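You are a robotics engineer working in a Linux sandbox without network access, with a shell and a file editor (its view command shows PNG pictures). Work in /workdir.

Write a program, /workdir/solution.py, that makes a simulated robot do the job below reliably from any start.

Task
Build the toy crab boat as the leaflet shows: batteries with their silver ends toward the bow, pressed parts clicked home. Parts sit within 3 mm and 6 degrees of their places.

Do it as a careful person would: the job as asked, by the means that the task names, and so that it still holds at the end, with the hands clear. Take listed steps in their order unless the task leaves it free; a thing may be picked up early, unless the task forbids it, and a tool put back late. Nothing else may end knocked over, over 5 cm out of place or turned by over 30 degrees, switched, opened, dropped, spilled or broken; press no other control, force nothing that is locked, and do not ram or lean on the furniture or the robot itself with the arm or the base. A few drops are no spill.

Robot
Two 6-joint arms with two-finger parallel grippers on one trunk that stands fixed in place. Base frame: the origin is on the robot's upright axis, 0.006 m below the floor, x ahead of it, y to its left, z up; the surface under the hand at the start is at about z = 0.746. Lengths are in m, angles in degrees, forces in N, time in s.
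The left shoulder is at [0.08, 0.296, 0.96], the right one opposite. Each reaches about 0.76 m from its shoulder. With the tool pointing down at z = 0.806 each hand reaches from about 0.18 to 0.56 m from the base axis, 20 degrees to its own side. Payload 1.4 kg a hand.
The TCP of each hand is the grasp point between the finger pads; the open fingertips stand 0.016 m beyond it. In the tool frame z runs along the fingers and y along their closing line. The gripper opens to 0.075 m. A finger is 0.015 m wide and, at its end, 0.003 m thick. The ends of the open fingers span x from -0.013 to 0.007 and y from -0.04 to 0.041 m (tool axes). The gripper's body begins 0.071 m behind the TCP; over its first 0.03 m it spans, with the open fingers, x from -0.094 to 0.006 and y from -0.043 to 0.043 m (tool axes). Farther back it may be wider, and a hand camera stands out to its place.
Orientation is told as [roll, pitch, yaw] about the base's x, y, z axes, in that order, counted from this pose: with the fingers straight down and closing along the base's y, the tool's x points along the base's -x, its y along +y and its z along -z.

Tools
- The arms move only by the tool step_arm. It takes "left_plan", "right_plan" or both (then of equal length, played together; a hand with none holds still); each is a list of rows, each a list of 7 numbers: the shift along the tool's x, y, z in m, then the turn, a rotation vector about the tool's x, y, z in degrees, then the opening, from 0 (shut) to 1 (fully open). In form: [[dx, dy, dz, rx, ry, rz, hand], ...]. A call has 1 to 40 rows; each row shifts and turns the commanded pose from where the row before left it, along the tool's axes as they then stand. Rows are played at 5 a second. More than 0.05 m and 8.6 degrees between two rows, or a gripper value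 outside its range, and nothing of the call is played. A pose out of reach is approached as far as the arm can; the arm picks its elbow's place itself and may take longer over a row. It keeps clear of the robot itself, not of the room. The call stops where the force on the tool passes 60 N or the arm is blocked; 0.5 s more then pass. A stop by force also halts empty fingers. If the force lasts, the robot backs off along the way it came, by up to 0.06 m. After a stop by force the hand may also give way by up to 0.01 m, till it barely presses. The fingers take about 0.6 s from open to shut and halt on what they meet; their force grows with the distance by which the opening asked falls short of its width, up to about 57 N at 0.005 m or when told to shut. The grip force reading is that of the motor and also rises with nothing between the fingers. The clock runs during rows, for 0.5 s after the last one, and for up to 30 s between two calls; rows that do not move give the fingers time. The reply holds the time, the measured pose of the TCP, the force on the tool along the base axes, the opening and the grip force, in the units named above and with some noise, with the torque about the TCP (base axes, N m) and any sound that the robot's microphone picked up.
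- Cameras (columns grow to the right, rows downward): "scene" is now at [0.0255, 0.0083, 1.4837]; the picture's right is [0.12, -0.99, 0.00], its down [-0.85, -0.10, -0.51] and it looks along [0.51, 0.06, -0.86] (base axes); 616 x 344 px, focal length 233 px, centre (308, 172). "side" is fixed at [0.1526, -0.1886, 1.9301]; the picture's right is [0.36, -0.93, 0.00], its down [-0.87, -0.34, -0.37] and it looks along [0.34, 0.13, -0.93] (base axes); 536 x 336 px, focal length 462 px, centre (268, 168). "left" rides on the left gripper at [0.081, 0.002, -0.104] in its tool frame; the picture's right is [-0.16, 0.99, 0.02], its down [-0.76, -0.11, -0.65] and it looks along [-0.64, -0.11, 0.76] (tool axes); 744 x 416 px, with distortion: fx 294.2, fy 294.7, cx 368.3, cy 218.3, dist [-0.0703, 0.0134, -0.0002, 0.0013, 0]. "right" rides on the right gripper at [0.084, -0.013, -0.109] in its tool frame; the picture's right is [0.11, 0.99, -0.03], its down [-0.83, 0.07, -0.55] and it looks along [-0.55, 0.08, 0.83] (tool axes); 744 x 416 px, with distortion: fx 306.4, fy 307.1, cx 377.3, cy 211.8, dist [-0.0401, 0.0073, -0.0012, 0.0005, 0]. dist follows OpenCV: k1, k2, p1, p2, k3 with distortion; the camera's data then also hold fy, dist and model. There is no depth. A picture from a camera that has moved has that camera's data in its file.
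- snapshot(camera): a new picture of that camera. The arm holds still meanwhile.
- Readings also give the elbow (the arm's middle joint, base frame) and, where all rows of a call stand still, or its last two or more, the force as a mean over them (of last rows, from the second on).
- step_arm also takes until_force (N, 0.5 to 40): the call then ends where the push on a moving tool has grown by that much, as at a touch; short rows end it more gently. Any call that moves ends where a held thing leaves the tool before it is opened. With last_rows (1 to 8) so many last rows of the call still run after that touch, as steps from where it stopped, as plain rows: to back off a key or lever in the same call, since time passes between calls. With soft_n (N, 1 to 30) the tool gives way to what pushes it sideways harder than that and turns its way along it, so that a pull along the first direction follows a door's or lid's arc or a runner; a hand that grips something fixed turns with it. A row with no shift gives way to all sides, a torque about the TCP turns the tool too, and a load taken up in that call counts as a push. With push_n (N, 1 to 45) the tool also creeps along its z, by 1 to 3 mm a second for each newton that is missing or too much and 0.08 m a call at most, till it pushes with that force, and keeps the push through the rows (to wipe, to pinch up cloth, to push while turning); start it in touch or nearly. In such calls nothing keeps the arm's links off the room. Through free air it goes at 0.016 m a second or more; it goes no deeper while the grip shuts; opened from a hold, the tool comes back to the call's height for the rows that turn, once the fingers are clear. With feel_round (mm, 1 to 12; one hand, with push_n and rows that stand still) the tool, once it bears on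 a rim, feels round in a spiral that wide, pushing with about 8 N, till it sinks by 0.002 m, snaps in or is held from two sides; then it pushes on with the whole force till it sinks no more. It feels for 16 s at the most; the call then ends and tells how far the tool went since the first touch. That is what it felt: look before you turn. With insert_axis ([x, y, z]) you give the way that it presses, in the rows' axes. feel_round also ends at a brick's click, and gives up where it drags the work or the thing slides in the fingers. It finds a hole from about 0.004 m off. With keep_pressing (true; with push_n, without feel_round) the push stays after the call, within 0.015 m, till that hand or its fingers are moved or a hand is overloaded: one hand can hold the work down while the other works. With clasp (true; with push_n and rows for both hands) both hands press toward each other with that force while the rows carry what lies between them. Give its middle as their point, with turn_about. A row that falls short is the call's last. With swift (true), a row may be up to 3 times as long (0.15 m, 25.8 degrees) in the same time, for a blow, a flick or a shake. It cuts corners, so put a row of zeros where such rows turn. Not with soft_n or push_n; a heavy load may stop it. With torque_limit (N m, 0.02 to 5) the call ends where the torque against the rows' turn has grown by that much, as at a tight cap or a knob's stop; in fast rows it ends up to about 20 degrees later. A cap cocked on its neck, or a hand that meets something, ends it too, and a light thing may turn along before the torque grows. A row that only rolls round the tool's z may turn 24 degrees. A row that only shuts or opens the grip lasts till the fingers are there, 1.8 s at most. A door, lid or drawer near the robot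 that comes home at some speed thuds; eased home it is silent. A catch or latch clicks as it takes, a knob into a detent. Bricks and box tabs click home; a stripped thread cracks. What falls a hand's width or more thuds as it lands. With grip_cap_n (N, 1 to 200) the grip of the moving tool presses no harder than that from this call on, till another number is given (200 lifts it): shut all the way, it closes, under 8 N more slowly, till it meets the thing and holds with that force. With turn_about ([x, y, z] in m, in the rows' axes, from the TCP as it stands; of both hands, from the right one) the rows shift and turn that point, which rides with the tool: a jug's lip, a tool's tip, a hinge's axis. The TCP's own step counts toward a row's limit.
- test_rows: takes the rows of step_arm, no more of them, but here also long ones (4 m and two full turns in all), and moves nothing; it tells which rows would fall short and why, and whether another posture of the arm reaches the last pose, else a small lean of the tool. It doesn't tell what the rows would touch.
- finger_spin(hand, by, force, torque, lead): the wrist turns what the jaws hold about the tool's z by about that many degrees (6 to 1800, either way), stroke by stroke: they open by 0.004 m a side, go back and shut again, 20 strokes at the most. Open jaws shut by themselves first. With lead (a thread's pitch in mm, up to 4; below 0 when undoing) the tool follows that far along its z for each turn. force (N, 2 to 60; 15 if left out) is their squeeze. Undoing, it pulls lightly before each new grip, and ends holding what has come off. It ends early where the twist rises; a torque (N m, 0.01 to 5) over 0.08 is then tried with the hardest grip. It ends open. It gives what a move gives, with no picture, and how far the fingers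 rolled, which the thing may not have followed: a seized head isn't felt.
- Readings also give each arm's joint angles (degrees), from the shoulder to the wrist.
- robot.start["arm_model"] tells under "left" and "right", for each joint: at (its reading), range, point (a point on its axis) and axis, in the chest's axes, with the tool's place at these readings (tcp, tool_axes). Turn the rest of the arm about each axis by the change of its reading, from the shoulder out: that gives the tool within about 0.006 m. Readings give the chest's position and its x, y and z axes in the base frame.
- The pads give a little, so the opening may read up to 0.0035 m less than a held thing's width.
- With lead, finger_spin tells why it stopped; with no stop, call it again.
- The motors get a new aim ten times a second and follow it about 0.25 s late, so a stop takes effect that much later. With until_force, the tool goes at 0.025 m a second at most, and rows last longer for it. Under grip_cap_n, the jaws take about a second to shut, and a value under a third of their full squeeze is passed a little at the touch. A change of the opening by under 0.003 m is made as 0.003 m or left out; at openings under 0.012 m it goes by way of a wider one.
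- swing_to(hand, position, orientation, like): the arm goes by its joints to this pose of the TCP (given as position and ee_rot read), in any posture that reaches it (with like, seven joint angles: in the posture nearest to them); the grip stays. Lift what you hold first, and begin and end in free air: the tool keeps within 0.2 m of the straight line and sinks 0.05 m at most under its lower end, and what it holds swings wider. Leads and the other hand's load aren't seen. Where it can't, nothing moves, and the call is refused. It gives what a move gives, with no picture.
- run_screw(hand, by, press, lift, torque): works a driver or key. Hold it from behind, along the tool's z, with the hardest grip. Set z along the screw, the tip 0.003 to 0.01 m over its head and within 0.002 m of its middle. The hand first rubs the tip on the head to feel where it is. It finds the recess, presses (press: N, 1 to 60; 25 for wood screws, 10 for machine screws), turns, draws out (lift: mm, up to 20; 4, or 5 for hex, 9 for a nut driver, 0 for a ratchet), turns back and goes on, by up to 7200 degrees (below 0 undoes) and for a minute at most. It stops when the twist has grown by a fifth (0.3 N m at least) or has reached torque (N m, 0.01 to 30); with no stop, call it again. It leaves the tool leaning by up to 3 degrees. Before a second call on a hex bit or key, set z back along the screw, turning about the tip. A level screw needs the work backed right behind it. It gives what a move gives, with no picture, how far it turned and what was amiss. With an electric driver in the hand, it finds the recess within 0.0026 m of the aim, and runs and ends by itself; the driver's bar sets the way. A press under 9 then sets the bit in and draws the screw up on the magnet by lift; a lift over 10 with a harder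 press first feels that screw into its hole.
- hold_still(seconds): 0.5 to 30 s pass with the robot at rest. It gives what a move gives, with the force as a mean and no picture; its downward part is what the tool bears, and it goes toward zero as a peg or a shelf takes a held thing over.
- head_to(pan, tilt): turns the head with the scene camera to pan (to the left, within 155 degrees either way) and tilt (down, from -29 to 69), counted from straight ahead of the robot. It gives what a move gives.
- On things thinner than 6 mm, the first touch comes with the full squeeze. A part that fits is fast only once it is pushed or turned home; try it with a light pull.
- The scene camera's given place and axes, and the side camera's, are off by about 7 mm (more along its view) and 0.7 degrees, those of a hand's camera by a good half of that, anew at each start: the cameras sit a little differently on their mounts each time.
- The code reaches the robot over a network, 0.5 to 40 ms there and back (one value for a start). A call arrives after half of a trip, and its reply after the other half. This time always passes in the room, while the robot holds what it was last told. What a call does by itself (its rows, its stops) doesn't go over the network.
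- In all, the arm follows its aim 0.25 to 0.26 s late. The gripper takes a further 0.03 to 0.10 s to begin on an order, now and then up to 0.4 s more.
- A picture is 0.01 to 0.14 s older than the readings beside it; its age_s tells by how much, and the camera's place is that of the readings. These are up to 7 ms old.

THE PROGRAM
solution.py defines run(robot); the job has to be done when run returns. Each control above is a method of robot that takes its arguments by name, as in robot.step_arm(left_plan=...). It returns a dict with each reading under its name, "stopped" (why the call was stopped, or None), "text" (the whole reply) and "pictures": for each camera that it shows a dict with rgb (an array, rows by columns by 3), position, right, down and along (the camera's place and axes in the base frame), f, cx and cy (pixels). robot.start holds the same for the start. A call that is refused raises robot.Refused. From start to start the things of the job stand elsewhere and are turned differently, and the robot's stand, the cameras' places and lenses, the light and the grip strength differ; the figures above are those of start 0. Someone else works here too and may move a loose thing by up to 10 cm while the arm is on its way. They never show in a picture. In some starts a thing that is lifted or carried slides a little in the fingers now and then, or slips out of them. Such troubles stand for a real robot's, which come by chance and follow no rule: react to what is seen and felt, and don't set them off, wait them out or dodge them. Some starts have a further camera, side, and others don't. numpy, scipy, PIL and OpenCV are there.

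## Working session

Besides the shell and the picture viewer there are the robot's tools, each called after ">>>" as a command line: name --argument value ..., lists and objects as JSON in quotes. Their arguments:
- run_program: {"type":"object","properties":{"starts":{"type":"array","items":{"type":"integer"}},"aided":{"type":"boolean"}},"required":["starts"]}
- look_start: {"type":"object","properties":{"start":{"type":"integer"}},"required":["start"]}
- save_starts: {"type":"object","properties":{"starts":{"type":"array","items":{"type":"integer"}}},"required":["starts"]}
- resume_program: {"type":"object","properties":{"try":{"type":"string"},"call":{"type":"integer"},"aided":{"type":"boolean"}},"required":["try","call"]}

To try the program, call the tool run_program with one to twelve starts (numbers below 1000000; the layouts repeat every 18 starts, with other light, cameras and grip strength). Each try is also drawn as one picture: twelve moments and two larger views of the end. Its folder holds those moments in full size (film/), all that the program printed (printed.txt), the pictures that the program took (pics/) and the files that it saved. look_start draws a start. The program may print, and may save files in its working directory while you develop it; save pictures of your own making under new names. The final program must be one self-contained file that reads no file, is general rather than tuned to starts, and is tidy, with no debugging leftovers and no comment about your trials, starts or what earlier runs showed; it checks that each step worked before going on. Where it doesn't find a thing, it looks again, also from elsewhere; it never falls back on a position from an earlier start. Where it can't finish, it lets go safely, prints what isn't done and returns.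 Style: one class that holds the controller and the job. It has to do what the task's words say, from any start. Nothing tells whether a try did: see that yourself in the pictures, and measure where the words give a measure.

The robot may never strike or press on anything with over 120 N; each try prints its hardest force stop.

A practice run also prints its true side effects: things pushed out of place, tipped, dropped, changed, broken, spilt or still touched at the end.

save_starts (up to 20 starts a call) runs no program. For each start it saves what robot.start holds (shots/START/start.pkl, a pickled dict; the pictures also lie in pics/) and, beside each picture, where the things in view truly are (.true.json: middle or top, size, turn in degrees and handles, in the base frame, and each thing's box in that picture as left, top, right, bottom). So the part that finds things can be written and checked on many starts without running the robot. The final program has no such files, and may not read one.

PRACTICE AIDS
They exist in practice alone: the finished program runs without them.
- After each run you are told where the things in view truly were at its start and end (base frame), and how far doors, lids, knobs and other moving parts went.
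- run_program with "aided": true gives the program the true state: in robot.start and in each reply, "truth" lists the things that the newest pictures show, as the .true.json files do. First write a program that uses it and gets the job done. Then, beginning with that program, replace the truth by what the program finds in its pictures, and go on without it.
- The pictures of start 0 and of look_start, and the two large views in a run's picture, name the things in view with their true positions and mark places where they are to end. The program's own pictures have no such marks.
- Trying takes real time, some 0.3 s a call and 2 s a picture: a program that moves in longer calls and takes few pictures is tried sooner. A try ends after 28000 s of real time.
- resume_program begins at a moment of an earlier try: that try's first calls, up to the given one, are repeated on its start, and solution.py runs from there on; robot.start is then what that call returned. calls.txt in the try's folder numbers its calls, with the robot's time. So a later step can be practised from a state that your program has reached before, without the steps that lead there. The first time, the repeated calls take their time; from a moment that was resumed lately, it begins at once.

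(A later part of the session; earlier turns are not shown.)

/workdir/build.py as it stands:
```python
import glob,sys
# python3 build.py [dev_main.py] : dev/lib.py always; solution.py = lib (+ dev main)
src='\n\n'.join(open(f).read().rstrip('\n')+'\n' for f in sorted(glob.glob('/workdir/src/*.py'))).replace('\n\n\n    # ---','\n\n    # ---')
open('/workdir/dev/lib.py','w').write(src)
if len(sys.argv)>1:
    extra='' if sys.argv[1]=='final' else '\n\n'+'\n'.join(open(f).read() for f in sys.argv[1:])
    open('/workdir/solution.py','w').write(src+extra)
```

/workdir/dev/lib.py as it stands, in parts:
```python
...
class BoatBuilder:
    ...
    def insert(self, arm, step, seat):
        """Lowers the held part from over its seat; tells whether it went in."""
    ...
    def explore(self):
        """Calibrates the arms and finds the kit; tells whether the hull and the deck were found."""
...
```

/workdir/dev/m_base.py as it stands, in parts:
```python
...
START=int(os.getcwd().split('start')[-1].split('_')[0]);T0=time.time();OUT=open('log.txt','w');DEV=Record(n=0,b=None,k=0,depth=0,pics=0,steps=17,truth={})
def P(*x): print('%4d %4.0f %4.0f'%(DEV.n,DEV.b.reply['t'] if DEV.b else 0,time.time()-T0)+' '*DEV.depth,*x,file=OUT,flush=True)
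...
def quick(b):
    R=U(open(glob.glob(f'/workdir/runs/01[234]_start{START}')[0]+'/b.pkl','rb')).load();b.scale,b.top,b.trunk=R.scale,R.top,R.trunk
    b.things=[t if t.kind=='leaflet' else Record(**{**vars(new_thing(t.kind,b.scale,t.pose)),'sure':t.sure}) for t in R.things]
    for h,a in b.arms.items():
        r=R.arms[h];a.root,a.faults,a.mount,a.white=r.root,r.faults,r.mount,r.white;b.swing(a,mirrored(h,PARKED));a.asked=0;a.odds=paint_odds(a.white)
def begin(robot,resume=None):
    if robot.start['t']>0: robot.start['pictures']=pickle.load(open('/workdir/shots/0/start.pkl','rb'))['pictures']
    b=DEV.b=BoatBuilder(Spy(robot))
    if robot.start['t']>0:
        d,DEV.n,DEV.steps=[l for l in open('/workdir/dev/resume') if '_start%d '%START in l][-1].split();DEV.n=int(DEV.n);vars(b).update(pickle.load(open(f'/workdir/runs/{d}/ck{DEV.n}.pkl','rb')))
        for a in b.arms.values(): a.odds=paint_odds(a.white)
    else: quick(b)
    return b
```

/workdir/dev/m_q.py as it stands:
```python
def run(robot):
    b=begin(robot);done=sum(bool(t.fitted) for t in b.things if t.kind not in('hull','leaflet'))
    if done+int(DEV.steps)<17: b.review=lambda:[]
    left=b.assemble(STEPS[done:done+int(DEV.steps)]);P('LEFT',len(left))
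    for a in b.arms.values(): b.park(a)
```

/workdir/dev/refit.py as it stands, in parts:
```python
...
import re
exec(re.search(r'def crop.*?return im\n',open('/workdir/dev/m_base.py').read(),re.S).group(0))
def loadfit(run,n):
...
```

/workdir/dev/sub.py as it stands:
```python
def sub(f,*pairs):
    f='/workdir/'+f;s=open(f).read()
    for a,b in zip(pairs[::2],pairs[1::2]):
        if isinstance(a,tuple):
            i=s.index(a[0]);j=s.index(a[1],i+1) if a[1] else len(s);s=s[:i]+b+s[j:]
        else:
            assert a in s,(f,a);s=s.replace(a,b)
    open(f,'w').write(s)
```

```bash
cd /workdir; cat src/00_head.py src/10_arm.py; cat dev/sm dev/lg dev/l1 dev/t2.py
```

```text
"""Builds the toy crab boat as its leaflet shows.

Lengths are in millimetres and angles in degrees, except where the robot is spoken to.
A pose is a 4 x 4 matrix; most helpers also take stacks of poses.
"""
import itertools
import re
from types import SimpleNamespace as Record

import cv2
import numpy as np
from scipy import ndimage, sparse
from scipy.linalg import block_diag
from scipy.sparse.csgraph import connected_components
from scipy.spatial import ConvexHull, cKDTree
from scipy.spatial.transform import Rotation

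X, Y, Z = np.eye(3)
AS_IT_IS = np.eye(4)[None]


# ---------------------------------------------------------------- poses

def pose(rot=np.eye(3), at=(0, 0, 0)):
    rot, at = np.asarray(rot, float), np.asarray(at, float)
    out = np.zeros(np.broadcast_shapes(rot.shape[:-2], at.shape[:-1]) + (4, 4))
    out[..., :3, :3], out[..., :3, 3], out[..., 3, 3] = rot, at, 1
    return out


def shift(x=0.0, y=0.0, z=0.0):
    return pose(at=np.stack(np.broadcast_arrays(x, y, z), -1))


def skew(v):
    out = np.zeros(np.shape(v)[:-1] + (3, 3))
    out[..., 0, 1], out[..., 0, 2], out[..., 1, 2] = -v[..., 2], v[..., 1], -v[..., 0]
    return out - out.swapaxes(-1, -2)


def turn(axis, degrees):
    k, a = skew(np.asarray(axis, float)), np.radians(np.asarray(degrees, float))[..., None, None]
    return pose(np.eye(3) + np.sin(a) * k + (1 - np.cos(a)) * (k @ k))


def inverse(t):
    rot = t[..., :3, :3].swapaxes(-1, -2)
    return pose(rot, -(rot @ t[..., :3, 3:])[..., 0])


def carry(t, points):
    """Points (n x 3, or a single one) as each of the poses places them."""
    points = np.asarray(points, float)
    if points.ndim == 1:
        return t[..., :3, :3] @ points + t[..., :3, 3]
    return points @ t[..., :3, :3].swapaxes(-1, -2) + t[..., None, :3, 3]


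def nudge(six):
    """The pose of a shift and a rotation vector (radians)."""
    six = np.asarray(six, float)
    return pose(Rotation.from_rotvec(six[..., 3:]).as_matrix(), six[..., :3])


def six_of(t):
    """The inverse of nudge."""
    spin = Rotation.from_matrix(t[..., :3, :3].reshape(-1, 3, 3)).as_rotvec()
    return np.concatenate([t[..., :3, 3], spin.reshape(t.shape[:-2] + (3,))], -1)


def length(v):
    return np.sqrt(np.einsum("...i,...i", v, v))


def unit(v):
    v = np.asarray(v, float)
    return v / np.maximum(length(v), 1e-12)[..., None]


def dot(a, b):
    return np.einsum("...i,...i", a, b)


def angle(a, b):
    return np.degrees(np.arccos(np.clip(dot(unit(a), unit(b)), -1, 1)))


def apart(a, b):
    """Distance and angle between poses."""
    trace = np.einsum("...ij,...ij", a[..., :3, :3], b[..., :3, :3])
    return length(a[..., :3, 3] - b[..., :3, 3]), np.degrees(np.arccos(np.clip((trace - 1) / 2, -1, 1)))


def heading(v):
    return np.degrees(np.arctan2(v[..., 1], v[..., 0]))


def among(thing, group):
    return any(thing is one for one in group)


def pairs(a, b):
    """Every product of a pose of the first stack with one of the second."""
    return (np.reshape(a, (-1, 1, 4, 4)) @ np.reshape(b, (1, -1, 4, 4))).reshape(-1, 4, 4)
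# ---------------------------------------------------------------- the arms

SIDE = {"left": 1, "right": -1}
JOINT_AXES = np.array([Z, Y, Y, Y, X, Z])
JOINT_ZEROS = (0, 0, -90, -90, 0, 0)
LINKS = ((0, 0, 0), (20, 0, 0), (0, 0, 264), (245, 0, 60), (0, 0, -74), (0, 0, 0))
TOOL = pose(np.diag([-1.0, 1.0, -1.0]), (-44, 0, -166.3))
JOINT_LOW = np.array([-110, -60, 26, -86, -84, -116])
JOINT_HIGH = np.array([110, 115, 168, 86, 84, 116])
STIFFNESS = np.radians([80, 80, 80, 10, 10, 10])  # N m for a degree
MOST_LEAD = 240  # an arm that falls farther short of its aim is stopped as blocked
FRICTION = np.array([[.37, .47, .34, .64, .62, .58], [0, .098, .13, .5, .8, 0], [0, -.02, -.03, 0, -.3, 0]])


def arm_root(hand):
    return shift(60, 300 * SIDE[hand], 960)


def mirrored(hand, joints):
    """A posture of the left arm, for either arm."""
    s = SIDE[hand]
    return np.asarray(joints, float) * [s, 1, 1, 1, s, s]


def arm_frames(root, joints):
    """Poses of the six joints and, last, of the tool."""
    joints = np.asarray(joints, float)
    frame, frames = root, []
    for j in range(6):
        step = turn(JOINT_AXES[j], joints[..., j] + JOINT_ZEROS[j])
        step[..., :3, 3] = LINKS[j]
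        frame = frame @ step
        frames.append(frame)
    return np.stack(frames + [frame @ TOOL], -3)


def tool_pose(root, joints):
    return arm_frames(root, joints)[..., 6, :, :]


def joint_lines(frames):
    """A point on each joint's axis, and the axis."""
    return frames[..., :6, :3, 3], (frames[..., :6, :3, :3] @ JOINT_AXES[:, :, None])[..., 0]


def jacobian(frames, point):
    """Shift of a point and turn (radians) for a degree of each joint."""
    at, axes = joint_lines(frames)
    return np.radians(np.concatenate([np.cross(axes, point[..., None, :] - at), axes], -1)).swapaxes(-1, -2)


def gravity_torque(frames):
    """What the arm's own weight asks of each joint, in N m."""
    at, axes = joint_lines(frames)
    middles = [(at[..., j, :] + at[..., j + 1, :]) / 2 for j in (1, 2, 3, 4)]
    middles.append(carry(frames[..., 5, :, :], (0, 0, -70)))
    torque = np.zeros(at.shape[:-1])
    for link, (mass, middle) in enumerate(zip((1.4, 1.0, 0.45, 0.4, 0.6), middles), 1):
        torque += dot(np.cross(middle[..., None, :] - at, -0.0098 * mass * Z), axes) * (np.arange(6) <= link)
    return torque


def friction_lead(joints, way):
    """How far the motors' aim has to be ahead of joints that are to slide this way (1, 0 or -1 for each)."""
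    torque = gravity_torque(arm_frames(np.eye(4), joints))
    return way * (FRICTION[0] + FRICTION[1] * abs(torque)) + FRICTION[2] * torque


def solve_arm(root, tool):
    """The joint angles that give a tool pose; the elbow is straight where it is out of reach."""
    tool = inverse(root) @ tool
    x, z = tool[..., :3, 0], tool[..., :3, 2]
    wrist = tool[..., :3, 3] - 166.3 * z - 44 * x
    yaw = np.arctan2(wrist[..., 1], wrist[..., 0])
    c, s = np.cos(yaw), np.sin(yaw)
    pitch = np.arctan2(-z[..., 0] * c - z[..., 1] * s, -z[..., 2])
    roll = np.arcsin(np.clip(z[..., 1] * c - z[..., 0] * s, -1, 1))
    out = length(wrist[..., :2]) + 74 * np.sin(pitch) - 20
    up = wrist[..., 2] + 74 * np.cos(pitch)
    upper, fore = 264, np.hypot(245, 60)
    bend = np.arccos(np.clip((out ** 2 + up ** 2 - upper ** 2 - fore ** 2) / (2 * upper * fore), -1, 1))
    shoulder = np.arctan2(out, up) - np.arctan2(fore * np.sin(bend), upper + fore * np.cos(bend))
    elbow = bend + np.arctan2(60, 245)
    ahead = np.stack([np.cos(pitch) * c, np.cos(pitch) * s, -np.sin(pitch)], -1)
    spin = np.arctan2(dot(x, np.cross(z, ahead)), -dot(x, ahead))
    return np.degrees(np.stack([yaw, shoulder, elbow, pitch - shoulder - elbow + np.pi, roll, spin], -1))


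def joint_room(joints):
    """How far the tightest joint is from its limit."""
    return np.minimum(joints - JOINT_LOW, JOINT_HIGH - joints).min(-1)


def reach_doubt(joints):
    """How unsure the readings are of the reach of a nearly straight arm."""
    return 0.35 * np.maximum(47 - joints[..., 2], 0)


def elbow_jitter(joints):
    """How far off the elbow's motor is aimed, as the robot meets each new aim to half a millimetre only."""
    return 0.11 / np.sin(np.radians(max(joints[2] - 13.8, 10)) / 2)


def in_steps(postures, far, turned):
    """The way from the first posture through the others, in steps that shift and turn the tool by at most so much."""
    way = []
    for one, two in zip(postures, postures[1:]):
        tools = tool_pose(np.eye(4), np.linspace(one, two, 9))
        shifts, turns = apart(tools[:-1], tools[1:])
        way.append(np.linspace(one, two, int(8 * max(shifts.max() / far, turns.max() / turned)) + 2)[1:])
    return np.vstack(way)
#!/usr/bin/env python3
# sm RUN... : one line per step
import sys,re,glob
for run in sys.argv[1:]:
  for d in sorted(glob.glob('/workdir/runs/'+(run if '_' in run else run+'_*'))):
    print('##',d[14:]);cur=''
    for l in open(d+'/log.txt'):
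        if not re.match(r' *\d+ +\d+ +\d+ ',l): continue
        n,t,rt,r=l.split(None,3);r=re.sub(r' +',' ',r.strip()).replace('[ ','[').replace('. ',' ').replace(' ]',']');w=r.split()
        if w[0]=='=====':
            if w[-1] in('True','False'): print(cur,'' if w[-1]=='True' else 'FAILED');cur=''
            else: cur and print(cur);cur=f'{n} '+' '.join(w[1:])+':'
        elif w[0]=='pick': m=re.search(r'(left|right) (c\d+ w\d+)',r);cur+=f' <{n}{m[1][0].upper()} {m[2]}>'
        elif w[0]=='picked': cur+=' nopick' if w[1]=='False' else ''
        elif w[0]=='inserted': cur+=' in' if w[1]=='True' else ' x'
        elif w[0]=='pressed': cur+=' P'+w[1][0]+r[r.index('['):r.index(']')+1]
        elif w[0]=='misfit': cur+=' m'+r[7:]
        elif w[0]=='locate': cur+=' loc'+w[1][0]
        elif w[0]=='search': cur+=' s'+w[1]
        elif w[:3]==['slid','True','2'] and float(w[3][1:])<4: pass
        elif w[0]=='!': cur+=' !'+re.sub(r'stopped in row \d+ |heard: ','',r[2:])[:38]
        elif w[0] not in('refit','settle'): cur+=f' {n}:'+r[:60]
    print(cur,'end',n,t,rt)
#!/bin/bash
# lg RUN [from] [to]
awk -v a=${2:-0} -v b=${3:-99999} '$1+0>=a && $1+0<=b {$2="";$3="";print}' $(ls -d /workdir/runs/*$1 | tail -1)/log.txt | sed -E 's/ +/ /g; s/\[ /[/g; s/\. /  /g; s/ +/ /g; s/ ?\.?\]/]/g' | cut -c1-200
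#!/bin/bash
/workdir/dev/lg $@ | grep -v "slid True 2 " | awk '!(/refit/ && prev==$1){print} {prev=$1}' | cut -c1-130
from ck import *
def d(p,st,m): return '%s c%.0f t%.0f>%.0f e%.0f'%(m.arm.hand[0],m.cost,angle((st@m.grip)[:3,2],-Z),angle((m.goal@m.grip)[:3,2],-Z),np.degrees(np.arcsin((m.goal@m.grip)[2,:3]@unit(m.arm.mount[:3,3])))) if m else '-'
for n in sys.argv[1:]:
    b=fake(n);o=[]
    for st in STEPS:
        p=next(t for t in b.things if t.kind==st.kind and not t.fitted)
        if 'light' in st.kind:
            e=b.errand(p,st);m=b.plan_direct(e,p.pose);s=b.plan_stop(e);m2=s and b.plan_direct(e,s.goal)
            o.append('%s up%.0f [%s] or [%s up%.0f + %s]'%(st.kind[0],p.pose[2,2],d(p,p.pose,m),d(p,p.pose,s),s.goal[2,2] if s else 0,d(p,s and s.goal,m2)))
        p.pose=b.goal_of(st);p.fitted=True
    print(n,*o,flush=True)
```

```bash
cd /workdir; cat src/35_shapes.py; cat dev/det.py
```

```text
# ---------------------------------------------------------------- the kit, at its nominal size

# Every shape has x toward the bow and z up, as it sits in the finished boat.
STATIONS = np.array([-180, -140, -100, -60, -20, 20, 50, 80, 110, 135, 155, 170, 180])
BEAM = np.array([46.0, 53.0, 55.5, 57.7, 57.6, 57.2, 54.8, 50.9, 43.2, 34.0, 23.3, 12.3, 2.3])


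def waterline(z, breadth=1, inset=0, stern=-180, stem=180):
    x = stern + (STATIONS + 180) * (stem - stern) / 360
    port = np.stack(np.broadcast_arrays(x, np.maximum(BEAM * breadth - inset, 0.3), z), 1)
    return np.vstack([port * (1, -1, 1), port[::-1]])


def hull_shape():
    floor, rim, stern, inside, wall = 25.5, 69.4, -180.1, -175.8, 3.9
    shell = [waterline(20, 0.632, 0, stern, 138), waterline(35.6, 0.885, 0, stern, 156.0),
             waterline(rim, 1.004, 0, stern, 179.6), waterline(rim, 1, wall, inside, 177.3),
             waterline(40, 9 / 10, wall, inside, 158), waterline(floor, 2 / 3, wall, inside, 140)]
    wide, slot, tall, bed, thick, kerb, high = 10.2, 7.4, 36.6, 29.1, 2.8, 2.6, 30.4
    saddle = [(0, floor), (wide, floor), (wide, tall), (slot, tall), (slot, bed), (0, bed)]
    post, pin, span, plate, contact, tab = 5.4, 2.7, 17.0, 26.8, 9.2, 40.6
    cells = (-66.2, -6.1)
    return [loft(shell, ["oxide", "blue", "wood", "wood", "wood"]),
            fence("black", -122.2, 36.5, 30.4, kerb, floor, high), fence("wood", 58.0, 60.2, 30.2, kerb, floor, high),
            *[slab("black", saddle, -thick, thick, shift(x + end) @ turn(Z, a) @ ALONG_Y, (9, floor + 1))
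              for x in cells for end in (-span, span) for a in (90, -90)],
            *[block("steel", x + end, 0, 3 / 2, contact, floor, tab) for x in cells for end in (-plate, plate)],
            *[solid for x in (-165.4, 145.1) for solid in (rod("wood", post, floor, rim, shift(x)),
                                                           peg("wood", x, 0, pin, rim, 77, 1))],
            peg("brass", -190.5, 0, 2.8, 40, 59.2, 1), block("brass", -188, 0, 16, 13.6, 35.7, 40.4)]


def slipway_shape():
    return [block("slipway", -17.7, 0, 344.9, 129.4, 0, 8.2), block("slipway", -177.8, 0, 12.1, 66.3, 8, 22.0),
            *[block("steel", -10.0, y, 23.7, 26.3, 0, 3.8) for y in (-78.6, 77.6)]]


def deck_shape():
    top, wall = 4.2, 2.8
    rail = np.interp(STATIONS, (-180, -20, 50, 110, 155, 180), (11.3, 11.3, 12.3, 16.0, 19.5, 21.9))
    tray = [waterline(0), waterline(top), waterline(rail), waterline(rail, 1, wall, wall - 180, 176),
            waterline(top, 1, wall, wall - 180, 176), waterline(top, 1, wall + 1, wall - 179, 173)]
    long, wide, frame, high = 35.3, 45.2, 2.2, 9.6
    foot, head, tall, notch, out, thick = 10.7, 7.8, 24.0, 17.1, 21.0, 2.3
    cheek = [(0, top), (foot, top), (head, tall), (4.1, tall), (2.7, notch), (0, notch)]
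    return [loft(tray, ["brown", "white", "brown", "white", "wood"]),
            *[fence("black", x, long, wide, frame, top, high) for x in (-136.3, -96.2)],
            fence("white", -54.1, 32.3, 38.4, 3.2, top, 11.0),
            *[slab("black", cheek, -thick, thick, shift(-13.1, y) @ turn(Z, a) @ ALONG_Y, (6, top + 4))
              for y in (-out, out) for a in (0, 180)],
            block("wood", 46.1, 0, 49.4, 43.2, top, 17.3), peg("brown", 94.1, 0, 2.9, top, 16.2, 1),
            rod("brown", 6.4, top, 19.3, shift(124.2)),
            *[rod("brown", 3.2, 1, top + 1 / 20, shift(x)) for x in (-165.3, 145.1)]]


def rack_shape():
    top, out = 6.2, 25.1
    post = shift(78.7, -24.6)
    return [block("wood", 0, 0, 200, 90, 0, top), rod("wood", 2.4, top, 15.7, shift(75.2, 25.1)),
            rod("wood", 5.4, top, 32.6, post), rod("wood", 3.3, top, 50, post),
            *[solid for x in (-82.3, -48.3) for y in (-out, out) for solid in (
                block("wood", x, y, 6, 15, top, 9), *[block("wood", x, y + d, 6, 3, top, 17.9) for d in (-9, 9)])],
            *[block("wood", x, 0, 3.8, 36.1, top, 9.2) for x in (-2.4, 20.4)]]


def ballast_shape():
    return [block("lead", 0, 0, 53.6, 23.6, 0, 15.3)]


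def motor_shape():
    wide, tall, radius, axle = 23.7, 17.4, 3.1, shift(z=9) @ ALONG_X
    return [cushion("steel", -3.5, 20.4, wide, tall, radius), cushion("red", 11.3, 9.4, wide, tall, radius),
            rod("steel", 1, -22, -14, axle), rod("brass", 2.8, -25.9, -20.2, axle)]


def battery_shape():
    radius, end = 6.8, 24.2
    return [lathe(["cell", "steel"], [(radius, -end), (radius, 9.3), (radius, end)], ALONG_X)]


def rudder_shape():
    radius, bore, foot, thick, aft, crown, fore = 6.7, 3.0, 18.3, 1.8, -35.8, 40.1, -9.0
    blade = [(-30.8, 0), (fore, 0), (fore, 20), (-6, 20), (-6, crown), (-16.0, crown), (aft, 22.0), (aft, 4.1)]
    return [lathe("oxide", [(radius, foot), (radius, 42), (bore, 42), (bore, foot)], hollow=True),
            slab("oxide", blade, -thick, thick, ALONG_Y)]


def creel_shape():
    base, half, spring, top, end, hoop, band = 4, 15.0, 10.5, 26.7, 19.2, 6.0, 1.2
    arch = [(half * np.cos(a), spring + (top - spring) * np.sin(a)) for a in np.linspace(0, np.pi, 11)]
    ribs = np.array([hoop - band, hoop + band, end - 2 * band, end - 1 / 10, end])
    rings = [[(x, z, y) for x, z in [(half, base), *arch, (-half, base)]] for y in np.r_[-ribs[::-1], ribs]]
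    return [block("brown", 0, 0, 28.9, 38.9, 0, base), loft(rings, ["net", "black"] * 4 + ["net"], ALONG_Y)]


def drum_shape():
    flange, inner, outer = 10.7, 14.5, 17.8
    return [rod("rope", 8.7, -inner, inner, ALONG_Y), rod("brass", 2.4, -26, 26, ALONG_Y),
            rod("brass", flange, inner, outer, ALONG_Y), rod("brass", flange, -outer, -inner, ALONG_Y)]


def hatch_shape():
    under, top = 5.7, 8.3
    return [block("green", 0, 0, 25, 31, 0, under), block("green", 0, 0, 34.1, 40.0, under, top),
            rod("brass", 5.8, top, 18.9)]


def mast_shape():
    foot = 7.9
    return [lathe("spar", [(foot, 0), (foot, 14.9), (3.7, 18), (2.7, 125)]),
            rod("spar", 1.8, -26, 26, shift(z=97.4) @ ALONG_Y),
            lathe("white", [(2, 124), (4.2, 127), (4.1, 130), (2, 133)], facets=12)]


def ring_shape():
    a = np.arange(12) * np.pi / 6
    radius, half = 12.5, 5.1
    return [lathe([(["orange"] * 3 + ["white"] * 3) * 4],
                  np.c_[radius + 5.0 * np.cos(a), half + half * np.sin(a)], hollow=True)]


def wheelhouse_shape():
    long, wide, sill, lintel = 56.2, 50.2, 24.6, 35.3
    walls = {side: turn(Z, 90 * side) @ shift(wide / 2) for side in (1, -1)}
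    return [fence(["white", "white", "shade", "white"], 0, long, wide, 3.3, 0, 41.8),
            *[pane("glass", y, 10.7, sill, lintel, shift(long / 2)) for y in (-14.5, 0, 14.5)],
            *[pane("glass", -13.5 * side, 18.3, sill, lintel, wall) for side, wall in walls.items()],
            *[pane("brown", 13.0 * side, 15.5, 3.5, 34.5, wall) for side, wall in walls.items()]]


def roof_shape():
    under, top = 6.5, 10.2
    return [block("red", 0, 0, 49, 43, 0, under), block("red", 0, 0, 65.5, 55.5, under, top),
            rod("wood", 5.7, top, 22.2, shift(-16.1)),
            *[peg("brass", 20.1, y, 2.1, top, 18.5, 1 / 2) for y in (-18.0, 18.0)]]


def light_shape(paint):
    radius, glass, base = 6.6, 6.3, 3.9
    return [rod("black", radius, 0, base), lathe(paint, [(glass, base), (glass, 13.6), (2.8, 16.5)])]


def stack_shape():
    radius, bore, top = 10.7, 6.2, 35.0
    return [lathe(["yellow", "black", "black", "black", "yellow"],
                  [(radius, 0), (radius, 26.3), (radius, top), (bore, top), (bore, 0)], hollow=True)]


def twofold(axis, x=0, z=0):
    return shift(x, 0, z) @ turn(axis, [0, 180]) @ shift(-x, 0, -z)


def design(solids, twins=AS_IT_IS, axis=None, usual=1, mimics=AS_IT_IS):
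    """A kind of thing: its shape, the turns that leave it looking the same, the axis of a round one,
    in how many ways it usually lies, and the turns that leave it with much the same outline."""
    return Record(solids=solids, twins=twins, axis=axis, usual=usual, mimics=mimics[1:])


DESIGNS = {
    "hull on slipway": design(hull_shape() + slipway_shape()),
    "hull": design(hull_shape()),
    "slipway": design(slipway_shape()),
    "deck": design(deck_shape()),
    "rack": design(rack_shape()),
    "roof": design(roof_shape(), mimics=twofold(Z)),
    "wheelhouse": design(wheelhouse_shape(), mimics=pairs(twofold(X, z=20.9), turn(Z, [0, 90, 180, 270]))),
    "creel": design(creel_shape(), twofold(Z)),
    "hatch": design(hatch_shape(), twofold(Z), mimics=turn(Z, [0, 90])),
    "ballast": design(ballast_shape(), pairs(twofold(X, z=7.8), twofold(Z))),
    "battery": design(battery_shape(), axis=X, mimics=twofold(Z)),
    "ring": design(ring_shape(), twofold(X, z=5), Z),
    "rudder": design(rudder_shape(), usual=3),
    "stack": design(stack_shape(), axis=Z, mimics=twofold(X, z=17.5)),
    "drum": design(drum_shape(), twofold(Z), Y),
    "motor": design(motor_shape(), twofold(X, z=9), mimics=twofold(Z, 1.1)),
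    "mast": design(mast_shape(), twofold(Z), usual=2),
    "red light": design(light_shape("red lamp"), axis=Z, usual=2),
    "green light": design(light_shape("green lamp"), axis=Z, usual=2),
}


def new_thing(kind, scale, place=None):
    made = DESIGNS[kind]
    twins, mimics = (pose(turns[:, :3, :3], scale * turns[:, :3, 3]) for turns in (made.twins, made.mimics))
    thing = Record(kind=kind, mesh=mesh_of(made.solids, scale), twins=twins, mimics=mimics, axis=made.axis, pose=place,
                   sure=place is not None, fitted=kind == "hull", clicked=False, grips=None)
    thing.rests = resting_poses(thing)
    return thing


def lookalikes(thing, step):
    """All turns that leave a thing looking the same, for a round one in steps of so many degrees."""
    return thing.twins if thing.axis is None else pairs(thing.twins, turn(thing.axis, np.arange(0, 360, step)))


def resting_poses(thing):
    """The ways in which a thing can lie on a level top, with its middle over the origin; the upright way first."""
    corners = thing.mesh.corners
    a, b, c = corners[thing.mesh.faces.T]
    volumes = dot(a, np.cross(b, c))
    centre = volumes @ (a + b + c) / 4 / volumes.sum()
    planes = ConvexHull(corners - centre).equations
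    feet = -planes[:, :3] * planes[:, 3:]
    steady = -planes[(feet @ planes[:, :3].T + planes[:, 3]).max(1) < 1e-6, :3]
    ups, turns = [Z], lookalikes(thing, 10)[:, :3, :3]
    for way in (Y, -Y, X, -X, -Z):
        up = steady[(steady @ way).argmax()]
        if angle(up, way) < 25 and angle((turns @ up)[:, None], np.array(ups)).min() > 35:
            ups.append(up)
    rests = np.array([pose(Rotation.align_vectors([Z], [up])[0].as_matrix()) for up in ups])
    middles = carry(rests, thing.mesh.middle)
    return shift(-middles[:, 0], -middles[:, 1], -carry(rests, corners)[..., 2].min(1)) @ rests
from ck import *
import kin0,lib
def logdir(s): return glob.glob(f'/workdir/runs/01[234]_start{s}')[0]
def calibrated(n):
    f=logdir(n)+'/cal2.pkl'
    if not os.path.exists(f):
        b=BoatBuilder(Record(start=pickle.load(open(logdir(n)+'/start.pkl','rb'))));V=[]
        for l in pickle.load(open(logdir(n)+'/log.pkl','rb'))[1:33]:
            b.read(l['read'])
            for h,a in b.arms.items(): a.aim=kin0.ik(h,*l['cmd'][h])[0]
            b.robot.snapshot=lambda camera:{'pictures':{camera:l['pic']}};V.append(b.snapshot(b.arms[l['cam']]))
        t=time.time();M=b.calibrate(V);b.robot=b.reply=None;pickle.dump((b,V,M),open(f,'wb'))
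        D=pickle.load(open(logdir(n)+'/cal.pkl','rb'));C=np.array([v.pose for v in V]);C0=np.array([v.pose for v in D.V[1:33]]);G=nudge(six_of(C@inverse(C0)).mean(0));pickle.dump(G,open(logdir(n)+'/G.pkl','wb'));d,a=apart(C,G@C0);print(n,'cal %.0fs d %.2f a %.3f'%(time.time()-t,d.max(),a.max()),end=' ')
    return pickle.load(open(f,'rb'))
def detect(n):
    b,V,M=calibrated(n);t0=time.time();sc={};ft=lib.find_thing
    def g(v,th,*a,**k):
        r=ft(v,th,*a,**k);sc[id(th) if th.kind not in BIG else th.kind.split()[0]]=r.score if r else 0;return r
    lib.find_thing=g;b.find_table(V,M);ok=b.find_big_things(V);t1=time.time();b.find_parts(V);lib.find_thing=ft;out=''
    s,T,P=pickle.load(open(logdir(n)+'/poses.pkl','rb'));G=b.trunk.pose@pickle.load(open(logdir(n)+'/G.pkl','rb'));zs=[]
    for x in b.things[1:]:
        q=sc.get(id(x),sc.get(x.kind,1))
        if x.pose is None: out+=' | NO '+x.kind;continue
        e=[(length(carry(G@p,x.mesh.middle)-carry(x.pose,x.mesh.middle)),apart(G@p,x.pose@lookalikes(x,2))[1].min()) for k,p in P if k==x.kind]
        if (e and (min(e)[0]>2.5 or min(e)[1]>6)) or q<.45: out+=' | %s %.2f %s'%(x.kind,q,np.round(min(e),0) if e else '')
        zs.append(carry(x.pose,x.mesh.corners)[:,2].min())
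    print(n,'t %.0f %.0f'%(t1-t0,time.time()-t1),'s %.3f'%(b.scale/s),'big',[int(100*sc[k]) for k in('hull','deck','rack')],'z %.1f'%min(zs),out,flush=True)
    for a in b.arms.values(): a.odds=None
    pickle.dump(b,open(logdir(n)+'/b.pkl','wb'))
if __name__=='__main__':
    cv2.setNumThreads(1)
    for n in sys.argv[1:]: detect(n)
```

```bash
cd /workdir; python3 build.py; cd dev; (timeout 570 python3 det.py 0 1 2 3 4 5 6 7 8 > /tmp/d1.txt 2>&1 &); timeout 570 python3 det.py 9 10 11 12 13 14 15 16 17 > /tmp/d2.txt 2>&1; sleep 5; cat /tmp/d1.txt /tmp/d2.txt | cut -c1-200
```

```text
0 t 22 33 s 1.001 big [63, 61, 71] z -1.0 
1 t 20 31 s 1.000 big [61, 55, 63] z -1.3  | creel 0.64 [5. 3.] | battery 0.74 [3. 5.]
2 t 20 32 s 0.999 big [60, 64, 68] z -0.9 
3 t 26 30 s 1.000 big [69, 64, 65] z -0.9  | creel 0.72 [3. 1.]
4 t 20 29 s 0.997 big [64, 68, 70] z -2.8 
5 t 25 30 s 1.001 big [64, 61, 70] z -1.0 
6 t 21 30 s 1.006 big [70, 59, 73] z -1.9 
7 t 23 37 s 0.999 big [69, 69, 64] z -2.8  | ballast 0.37 [ 5. 90.]
9 t 21 31 s 1.004 big [67, 49, 68] z -1.4 
10 t 20 31 s 1.001 big [64, 67, 65] z -1.2  | creel 0.77 [3. 1.]
11 t 21 27 s 1.002 big [71, 65, 68] z -1.3 
12 t 23 29 s 1.000 big [65, 64, 67] z -0.8 
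13 t 19 29 s 1.002 big [67, 68, 69] z -0.7 
14 t 23 33 s 1.000 big [56, 59, 64] z -1.0 
15 t 21 34 s 1.001 big [65, 64, 58] z -0.9 
16 t 20 29 s 1.000 big [64, 63, 70] z -0.7 
17 t 21 33 s 0.999 big [63, 65, 72] z -1.0 
```

```bash
cd /workdir; python3 - <<'E'
import sys; sys.path.insert(0,'dev')
from sub import sub
sub('dev/m_base.py',"    else: quick(b)\n","    elif START<18: quick(b)\n    else: P('explored',b.explore(),'%.3f'%b.scale,[t.kind for t in b.things if t.kind!='leaflet' and not t.sure])\n")
E
python3 build.py dev/m_base.py dev/m_q.py
```

```text
(no output)
```

>>> run_program --starts '[34,20,18]' --aided true

```text
start 34: the program ran to its end; ended at 3692 s after 2356 calls; force stops 0; side effects: none; picture: runs/034_start34/film.png
truly, at the start (base frame, m): ballast bar middle [0.625, 0.119, 0.74], turned 162.0 degrees; toy creel middle [0.427, -0.417, 0.745], turned 104.0 degrees; toy creel middle [0.313, 0.117, 0.745], turned 131.0 degrees; fish hatch middle [0.393, -0.572, 0.742], turned 136.0 degrees; winch drum middle [0.631, 0.394, 0.743], turned 79.0 degrees; wheelhouse middle [0.676, -0.559, 0.753], turned -117.0 degrees; smoke stack middle [0.361, 0.075, 0.749], turned -173.0 degrees; boat mast middle [0.438, 0.295, 0.8], turned 51.0 degrees; life ring middle [0.616, -0.281, 0.737], turned 140.0 degrees; boat rudder middle [0.234, 0.257, 0.753], turned 112.0 degrees; battery middle [0.368, 0.375, 0.739], turned -167.0 degrees; battery middle [0.378, 0.31, 0.739], turned -74.0 degrees; boat motor middle [0.355, 0.175, 0.741], turned 112.0 degrees; boat deck middle [0.353, -0.143, 0.744], turned -90.0 degrees; cabin roof middle [0.683, 0.312, 0.743], turned -124.0 degrees; red side light middle [0.518, -0.577,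 0.738], turned 110.0 degrees
truly, at the end (base frame, m): ballast bar middle [0.513, -0.168, 0.766], turned 92.0 degrees; toy creel middle [0.506, 0.03, 0.821], turned -88.0 degrees; toy creel middle [0.507, -0.011, 0.821], turned 92.0 degrees; fish hatch middle [0.509, -0.054, 0.819], turned -88.0 degrees; winch drum middle [0.51, -0.095, 0.823], turned 92.0 degrees; wheelhouse middle [0.512, -0.156, 0.829], turned -88.0 degrees; smoke stack middle [0.361, 0.075, 0.749], turned -173.0 degrees; boat mast middle [0.514, -0.205, 0.875], turned -88.0 degrees; life ring middle [0.514, -0.236, 0.812], turned 152.0 degrees; boat rudder middle [0.506, 0.1, 0.776], turned -97.0 degrees; battery middle [0.51, -0.103, 0.769], turned -88.0 degrees; battery middle [0.508, -0.041, 0.769], turned -89.0 degrees; boat motor middle [0.506, 0.022, 0.767], turned -88.0 degrees; boat deck middle [0.511, -0.109, 0.816], turned -88.0 degrees; cabin roof middle [0.683, 0.312, 0.743], turned -124.0 degrees; red side light middle [0.518, -0.577, 0.738], turned 110.0 degrees

start 20: the program ran to its end; ended at 2161 s after 1028 calls; force stops 0; side effects: boat mast on the floor; picture: runs/034_start20/film.png
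truly, at the start (base frame, m): ballast bar middle [0.374, 0.302, 0.754], turned 81.0 degrees; toy creel middle [0.426, -0.222, 0.759], turned 179.0 degrees; toy creel middle [0.238, 0.522, 0.759], turned 175.0 degrees; fish hatch middle [0.251, 0.455, 0.756], turned 2.0 degrees; winch drum middle [0.671, 0.237, 0.757], turned 111.0 degrees; wheelhouse middle [0.698, -0.142, 0.767], turned 168.0 degrees; smoke stack middle [0.545, -0.23, 0.764], turned 75.0 degrees; boat mast middle [0.321, 0.37, 0.815], turned 116.0 degrees; life ring middle [0.434, -0.353, 0.751], turned -46.0 degrees; boat rudder middle [0.596, 0.446, 0.767], turned -50.0 degrees; battery middle [0.312, 0.29, 0.753], turned 94.0 degrees; battery middle [0.416, 0.539, 0.753], turned -176.0 degrees; boat motor middle [0.443, 0.304, 0.755], turned -165.0 degrees; boat deck middle [0.37, 0.049, 0.758], turned -73.0 degrees; cabin roof middle [0.356, 0.439, 0.758], turned 177.0 degrees; red side light middle [0.611, -0.259, 0.752], turned -91.0 degrees
truly, at the end (base frame, m): ballast bar middle [0.582, 0.01, 0.781], turned -74.0 degrees; toy creel middle [0.529, 0.204, 0.836], turned -75.0 degrees; toy creel middle [0.54, 0.164, 0.836], turned 105.0 degrees; fish hatch middle [0.551, 0.122, 0.834], turned 105.0 degrees; winch drum middle [0.563, 0.081, 0.839], turned 105.0 degrees; wheelhouse middle [0.698, -0.142, 0.767], turned 168.0 degrees; smoke stack middle [0.545, -0.23, 0.764], turned 75.0 degrees; boat mast middle [0.154, 0.231, 0.012], turned -176.0 degrees; life ring middle [0.599, -0.057, 0.828], turned 45.0 degrees; boat rudder middle [0.511, 0.273, 0.791], turned -75.0 degrees; battery middle [0.548, 0.134, 0.785], turned -75.0 degrees; battery middle [0.565, 0.074, 0.784], turned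 -74.0 degrees; boat motor middle [0.531, 0.196, 0.782], turned -74.0 degrees; boat deck middle [0.566, 0.068, 0.831], turned -75.0 degrees; cabin roof middle [0.356, 0.439, 0.758], turned 177.0 degrees; red side light middle [0.611, -0.259, 0.752], turned -91.0 degrees

start 18: the program ran to its end; ended at 3457 s after 2055 calls; force stops 0; side effects: none; picture: runs/034_start18/film.png
truly, at the start (base frame, m): ballast bar middle [0.644, 0.384, 0.754], turned 24.0 degrees; toy creel middle [0.693, 0.491, 0.76], turned 111.0 degrees; toy creel middle [0.281, 0.197, 0.76], turned 159.0 degrees; fish hatch middle [0.452, 0.214, 0.756], turned -97.0 degrees; winch drum middle [0.446, 0.352, 0.757], turned -23.0 degrees; wheelhouse middle [0.705, -0.082, 0.768], turned -152.0 degrees; smoke stack middle [0.356, -0.349, 0.764], turned 6.0 degrees; boat mast middle [0.435, 0.486, 0.815], turned 26.0 degrees; life ring middle [0.535, -0.385, 0.751], turned -4.0 degrees; boat rudder middle [0.35, 0.44, 0.768], turned 59.0 degrees; battery middle [0.35, 0.228, 0.753], turned -126.0 degrees; battery middle [0.32, 0.346, 0.753], turned -154.0 degrees; boat motor middle [0.425, 0.105, 0.755], turned -41.0 degrees; boat deck middle [0.348, -0.051, 0.759], turned 101.0 degrees; cabin roof middle [0.722, -0.497, 0.758], turned 48.0 degrees; red side light middle [0.519, -0.256, 0.753], turned -20.0 degrees
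truly, at the end (base frame, m): ballast bar middle [0.566, -0.076, 0.781], turned -81.0 degrees; toy creel middle [0.541, 0.082, 0.836], turned 99.0 degrees; toy creel middle [0.534, 0.123, 0.836], turned 99.0 degrees; fish hatch middle [0.547, 0.039, 0.834], turned -82.0 degrees; winch drum middle [0.554, -0.003, 0.839], turned -82.0 degrees; wheelhouse middle [0.564, -0.063, 0.845], turned -81.0 degrees; smoke stack middle [0.356, -0.349, 0.764], turned 6.0 degrees; boat mast middle [0.571, -0.113, 0.892], turned -75.0 degrees; life ring middle [0.575, -0.143, 0.828], turned 81.0 degrees; boat rudder middle [0.523, 0.193, 0.791], turned -81.0 degrees; battery middle [0.545, 0.051, 0.785], turned -81.0 degrees; battery middle [0.555, -0.01, 0.785], turned -81.0 degrees; boat motor middle [0.535, 0.115, 0.783], turned -81.0 degrees; boat deck middle [0.556, -0.017, 0.831], turned -81.0 degrees; cabin roof middle [0.722, -0.497, 0.758], turned 48.0 degrees
```

```bash
cd /workdir; dev/sm 034 | cut -c1-900
```

```text
## 034_start18
 70:explored True 1.036 ['roof']
70 ballast: <70L c20 w24> x in m[0.1 -0.1 0.3 0.3 0.3 -0.4] 
176 motor: <176L c14 w24> x in PF[18] m[-0.2 -0.3 1.8 -0 -0 1.1] 248:tamp !snap PT[40] m[0 0 0 0 0 0.] 
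263 battery: <263L c16 w14> in !snap PT[7] m[0 0 0 0 0 0.] 
316 battery: <316L c13 w14> <331R c15 w14> in !snap PT[] m[0 0 0 0 0 0.] 
376 rudder: <376L c10 w4> x x x PF[3] in m[-0.4 0.6 -0.3 0.7 -0.2 1.2] 
455 gather: <455R c5 w13> s14 locT <483R c12 w7> 500:LOST nopick s14 locT <508R c25 w3> 532:slid True 22 [1.6 2.9] 
537 deck: <537R c8 w48> <556R c11 w51> 580:boat [-3.4 -1.1 0] x x x 660:boat [2.9 1.2 -0] in PF[18] m[-0.6 0.7 4.7 -0.5 -1.1 0.4] <685L c12 w48> 702:boat [0 0 0.] 711:boat [0 0 0.] in !snap PT[7] 732:boat [0 0 0.] m[0 0 0 0 0 0.] 
732 creel: <732L c22 w31> !left hand out of reach, approached as  <760L c10 w40> in m[-0.2 -0.1 -0.1 -0.1 -0.1 -0.2] 
803 creel: <803L c11 w40> !left hand out of reach, approached as  !left hand out of reach, approached as  !left hand out of reach, approached as  !left hand out of reach, approached as  !left hand out of reach, approached as  !left hand out of reach, approached as  !left hand out of reach, approached as  829:REFUSED swing_to it found no way there; nothing moved !left hand out of reach, approached as  832:REFUSED swing_to it found no way there; nothing moved !left hand out of reach, approached as  835:REFUSED swing_to it found no way there; nothing moved !left hand out of reach, approached as  838:REFUSED swing_to it found no way there; nothing moved !left hand out of reach, approached as  841:REFUSED swing_to it found no way there; nothing moved !left hand out of reach, approached as  844:REFUSED swing_to it found no way there; nothing moved x x !left hand out of reach, approached as  x 
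1301 drum: <1301L c12 w18> x in m[0.2 -0.1 0.6 -0 -0 -0.8] 
1357 hatch: <1357L c11 w12> in m[-0.3 -0.3 0.4 -0.5 0.4 -0.7] 
1429 ring: <1429R c15 w36> x in m[0 0.9 -0.1 0.1 -0 -0] 
1505 mast: <1505L c9 w7> <1523R c11 w7> in m[-0 -0.1 0.5 -0 -0.1 7.4] 1567:swivel m[-0 -0.1 0.7 -0.1 -0 2.1] 
1600 wheelhouse: <1600R c12 w3> 1603:noappr nopick s14 s50 s140 s120 s120 s120 s120 s120 s120 locT <1684R c19 w5> 1703:slid False 22 [1.6 2] s14 locT <1716R c14 w3> x in m[-0.4 0.3 -0.5 -0.3 0.4 -0.1] 
1812 roof: s14 s50 s140 s120 s120 s14 s120 s120 s120 s120 s120 s120 s120 s120 s120 s120 s120 s120 s14 s120 s120 s120 s120 s120 s120 s120 locF FAILED
 2053:LEFT 4 end 2053 3449 3696
## 034_start20
 70:explored True 1.040 []
70 ballast: <70L c17 w25> in m[-0.2 0 0.3 0.1 -0.4 0.3] 
137 motor: <137L c14 w25> 150:LOST nopick s14 s50 s140 s14 locT <177L c16 w31> in !snap PT[18] m[0 0 0 0 0 0.] 
238 battery: <238L c13 w14> in !snap PT[7] m[0 0 0 0 0 0.] 
291 battery: <291L c12 w14> <309L c14 w14> in !snap PT[18] m[0 0 0 0 0 0.] 
350 rudder: <350L c10 w4> in m[0.7 0.3 -0.3 0.2 -1.5 -0.1] 
393 gather: <393L c14 w18> 
420 deck: <420L c10 w48> in !snap PT[12] 466:boat [0 0 0.] m[0 0 0 0 0 0.] 
466 creel: <466L c10 w40> x in m[0.3 -0.4 -0.1 -0 -0 -0.7] 
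535 creel: <535R c8 w40> <552L c10 w40> x in m[-0.1 -0 -0.5 0.1 -0.2 -0.7] 
606 drum: <606L c11 w18> x in m[-0.4 0.4 0.3 0.3 -0.1 0] 
665 hatch: <665L c11 w12> in m[0.3 0.2 0.4 0.2 0.1 0.1] 
698 ring: <698R c18 w36> PF[3] in m[-0.8 -0.7 -0.4 0.1 0.1 -0.3] 
747 mast: <747L c8 w7> !thud <765R c12 w7> 770:noappr nopick s14 s50 789:REFUSED swing_to it found no way there; nothing moved s140 s120 s14 s120 s120 s14 s120 s14 s120 s14 s120 s120 s120 s120 s14 s120 s120 s14 s120 s14 s120 s120 s120 s120 s120 s120 locF FAILED
 1026:LEFT 6 end 1026 2146 2481
## 034_start34
 70:explored True 1.023 ['roof']
70 ballast: <70L c11 w24> 94:slid True 15 [7 0.7] <103R c12 w55> in m[-0.1 0.3 0.3 -0 0.3 0] 
135 motor: <135L c10 w24> <153L c13 w24> in PF[18] m[2.8 -0 3.1 -1.4 -9.6 0.7] <202L c16 w24> !right hand out of reach, approached as 222:REFUSED swing_to it found no way there; nothing moved 222:NO WAY right [18.1 55.5 46 54.9 25.3 44.1] [18.7 56.4 45.7 5 222:NOWATCH !left hand out of reach, approached as  227:REFUSED swing_to it found no way there; nothing moved !left hand out of reach, approached as  230:REFUSED swing_to it found no way there; nothing moved !left hand out of reach, approached as  233:REFUSED swing_to it found no way there; nothing moved !left hand out of reach, approached as  236:REFUSED swing_to it found no way there; nothing moved !left hand out of reach, approached as  239:REFUSED swing_to it found no way there; nothing moved !left hand out of reach, approached as  242:REFUSED swing_to it found no way there; nothing moved !left hand out of reach, approached as  245
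361 battery: <361L c19 w14> !left hand out of reach, approached as  388:REFUSED swing_to it found no way there; nothing moved in !snap PT[18] m[0 0 0 0 0 0.] 
423 battery: <423L c12 w14> <443R c15 w14> 448:noappr nopick s14 locT <456R c14 w14> in !snap PT[18] m[0 0 0 0 0 0.] 
494 rudder: <494L c10 w4> in m[0.7 0.2 -0.4 0 -1.5 -1.3] 
527 gather: <527R c19 w36> 
554 deck: <554R c9 w48> !(right hand): the held thing left the  565:NO WAY right [32.2 23.1 102.2 40.6 9.5 60.1] [26.9 60 42.8 7 565:LOST s14 locT <571R c10 w51> 587:boat [0 0 0.] 587:slid True 22 [1.6 2.2] x 623:boat [0 0 0.] 635:boat [-0.4 -3.1 -0.1] x 650:boat [0 0 0.] x x x x in PF[18] 791:boat [0.1 3.4 0] m[0.3 -3.7 4.3 1.4 -1 -0.6] <791R c10 w48> x x in PF[18] 893:boat [0 0 0.] m[0.9 -0 1.7 1.2 -0.6 -0.4] 893:tamp PF[47] m[1.6 -1.3 4.6 1.4 -0.6 0] PF[47] m[0.3 0.2 1.5 1.6 -0.6 0.2] PF[47] m[1 -1.7 4.6 2.2 -0.4 -0.1] 961:tamp PF[47] 981:boat [3.7 0.8 0.1] m[-1.7 0.5 1.8 1.4 0.2 -0.1] PF[47] 1007:boat [-4.8 1.8 0.1] m[-0.2 0.6 2.2 0.8 0 -0.2] PF[47] 1026:boat [-1.3 2.9 -0.1] m[1.8 -1.9 5.3 1.4 -0.1 0.5] 1026:tamp PF[47] 1048:boat [3.2 0.8 0] m[0.5 -1.9 5.4 1.2 -0.2 0.4] PF[47] 1075:boat [-2 -2.7 0.2] m[-0.6 0.9 2 0.5 -0.4 -0.2] PF[47] 1094:boat [11.6 -1.6 0] m[-0.4 2.2 1 0.6 1.4 0.1]
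1644 creel: <1644L c11 w39> x x x x x x x x in m[-0 0.1 -0.2 0.2 -0.1 0.3] 
1795 creel: <1795R c12 w39> 1800:noappr nopick s14 s50 locT <1815R c12 w39> x x x in m[0.3 -0.1 -0.6 0.2 -0.2 -0.4] 
1882 drum: <1882L c13 w18> x PF[3] in m[-0.3 -0 0.7 0.2 -0 -0.2] 
1939 hatch: <1939R c11 w12> 1964:boat [1.2 3.2 0.1] x in m[0.2 -0 0.4 -0.1 0.4 0.1] 
2012 ring: <2012R c13 w36> 2028:boat [0.5 -3.9 -0] in m[-0.5 0.2 -0.2 -0 -0.3 0.1] 
2042 mast: <2042L c8 w7> <2060R c9 w7> in m[-0 0.1 0.5 -0.9 0.3 0] 
2092 wheelhouse: <2092R c18 w3> in m[-0 -1.2 -0.2 -1.2 0.2 0.2] 
2121 roof: s14 s50 s140 s120 s14 s120 s120 s120 s120 s120 s120 s120 s14 s120 s120 !right hand out of reach, approached as 2259:NO WAY right [54.6 30.1 115.4 18.5 -6.6 -23.5] [56.7 31 115. s120 s120 s120 s120 s120 s120 s120 s120 s120 s120 locF FAILED
 2354:LEFT 4 end 2354 3685 4286
```

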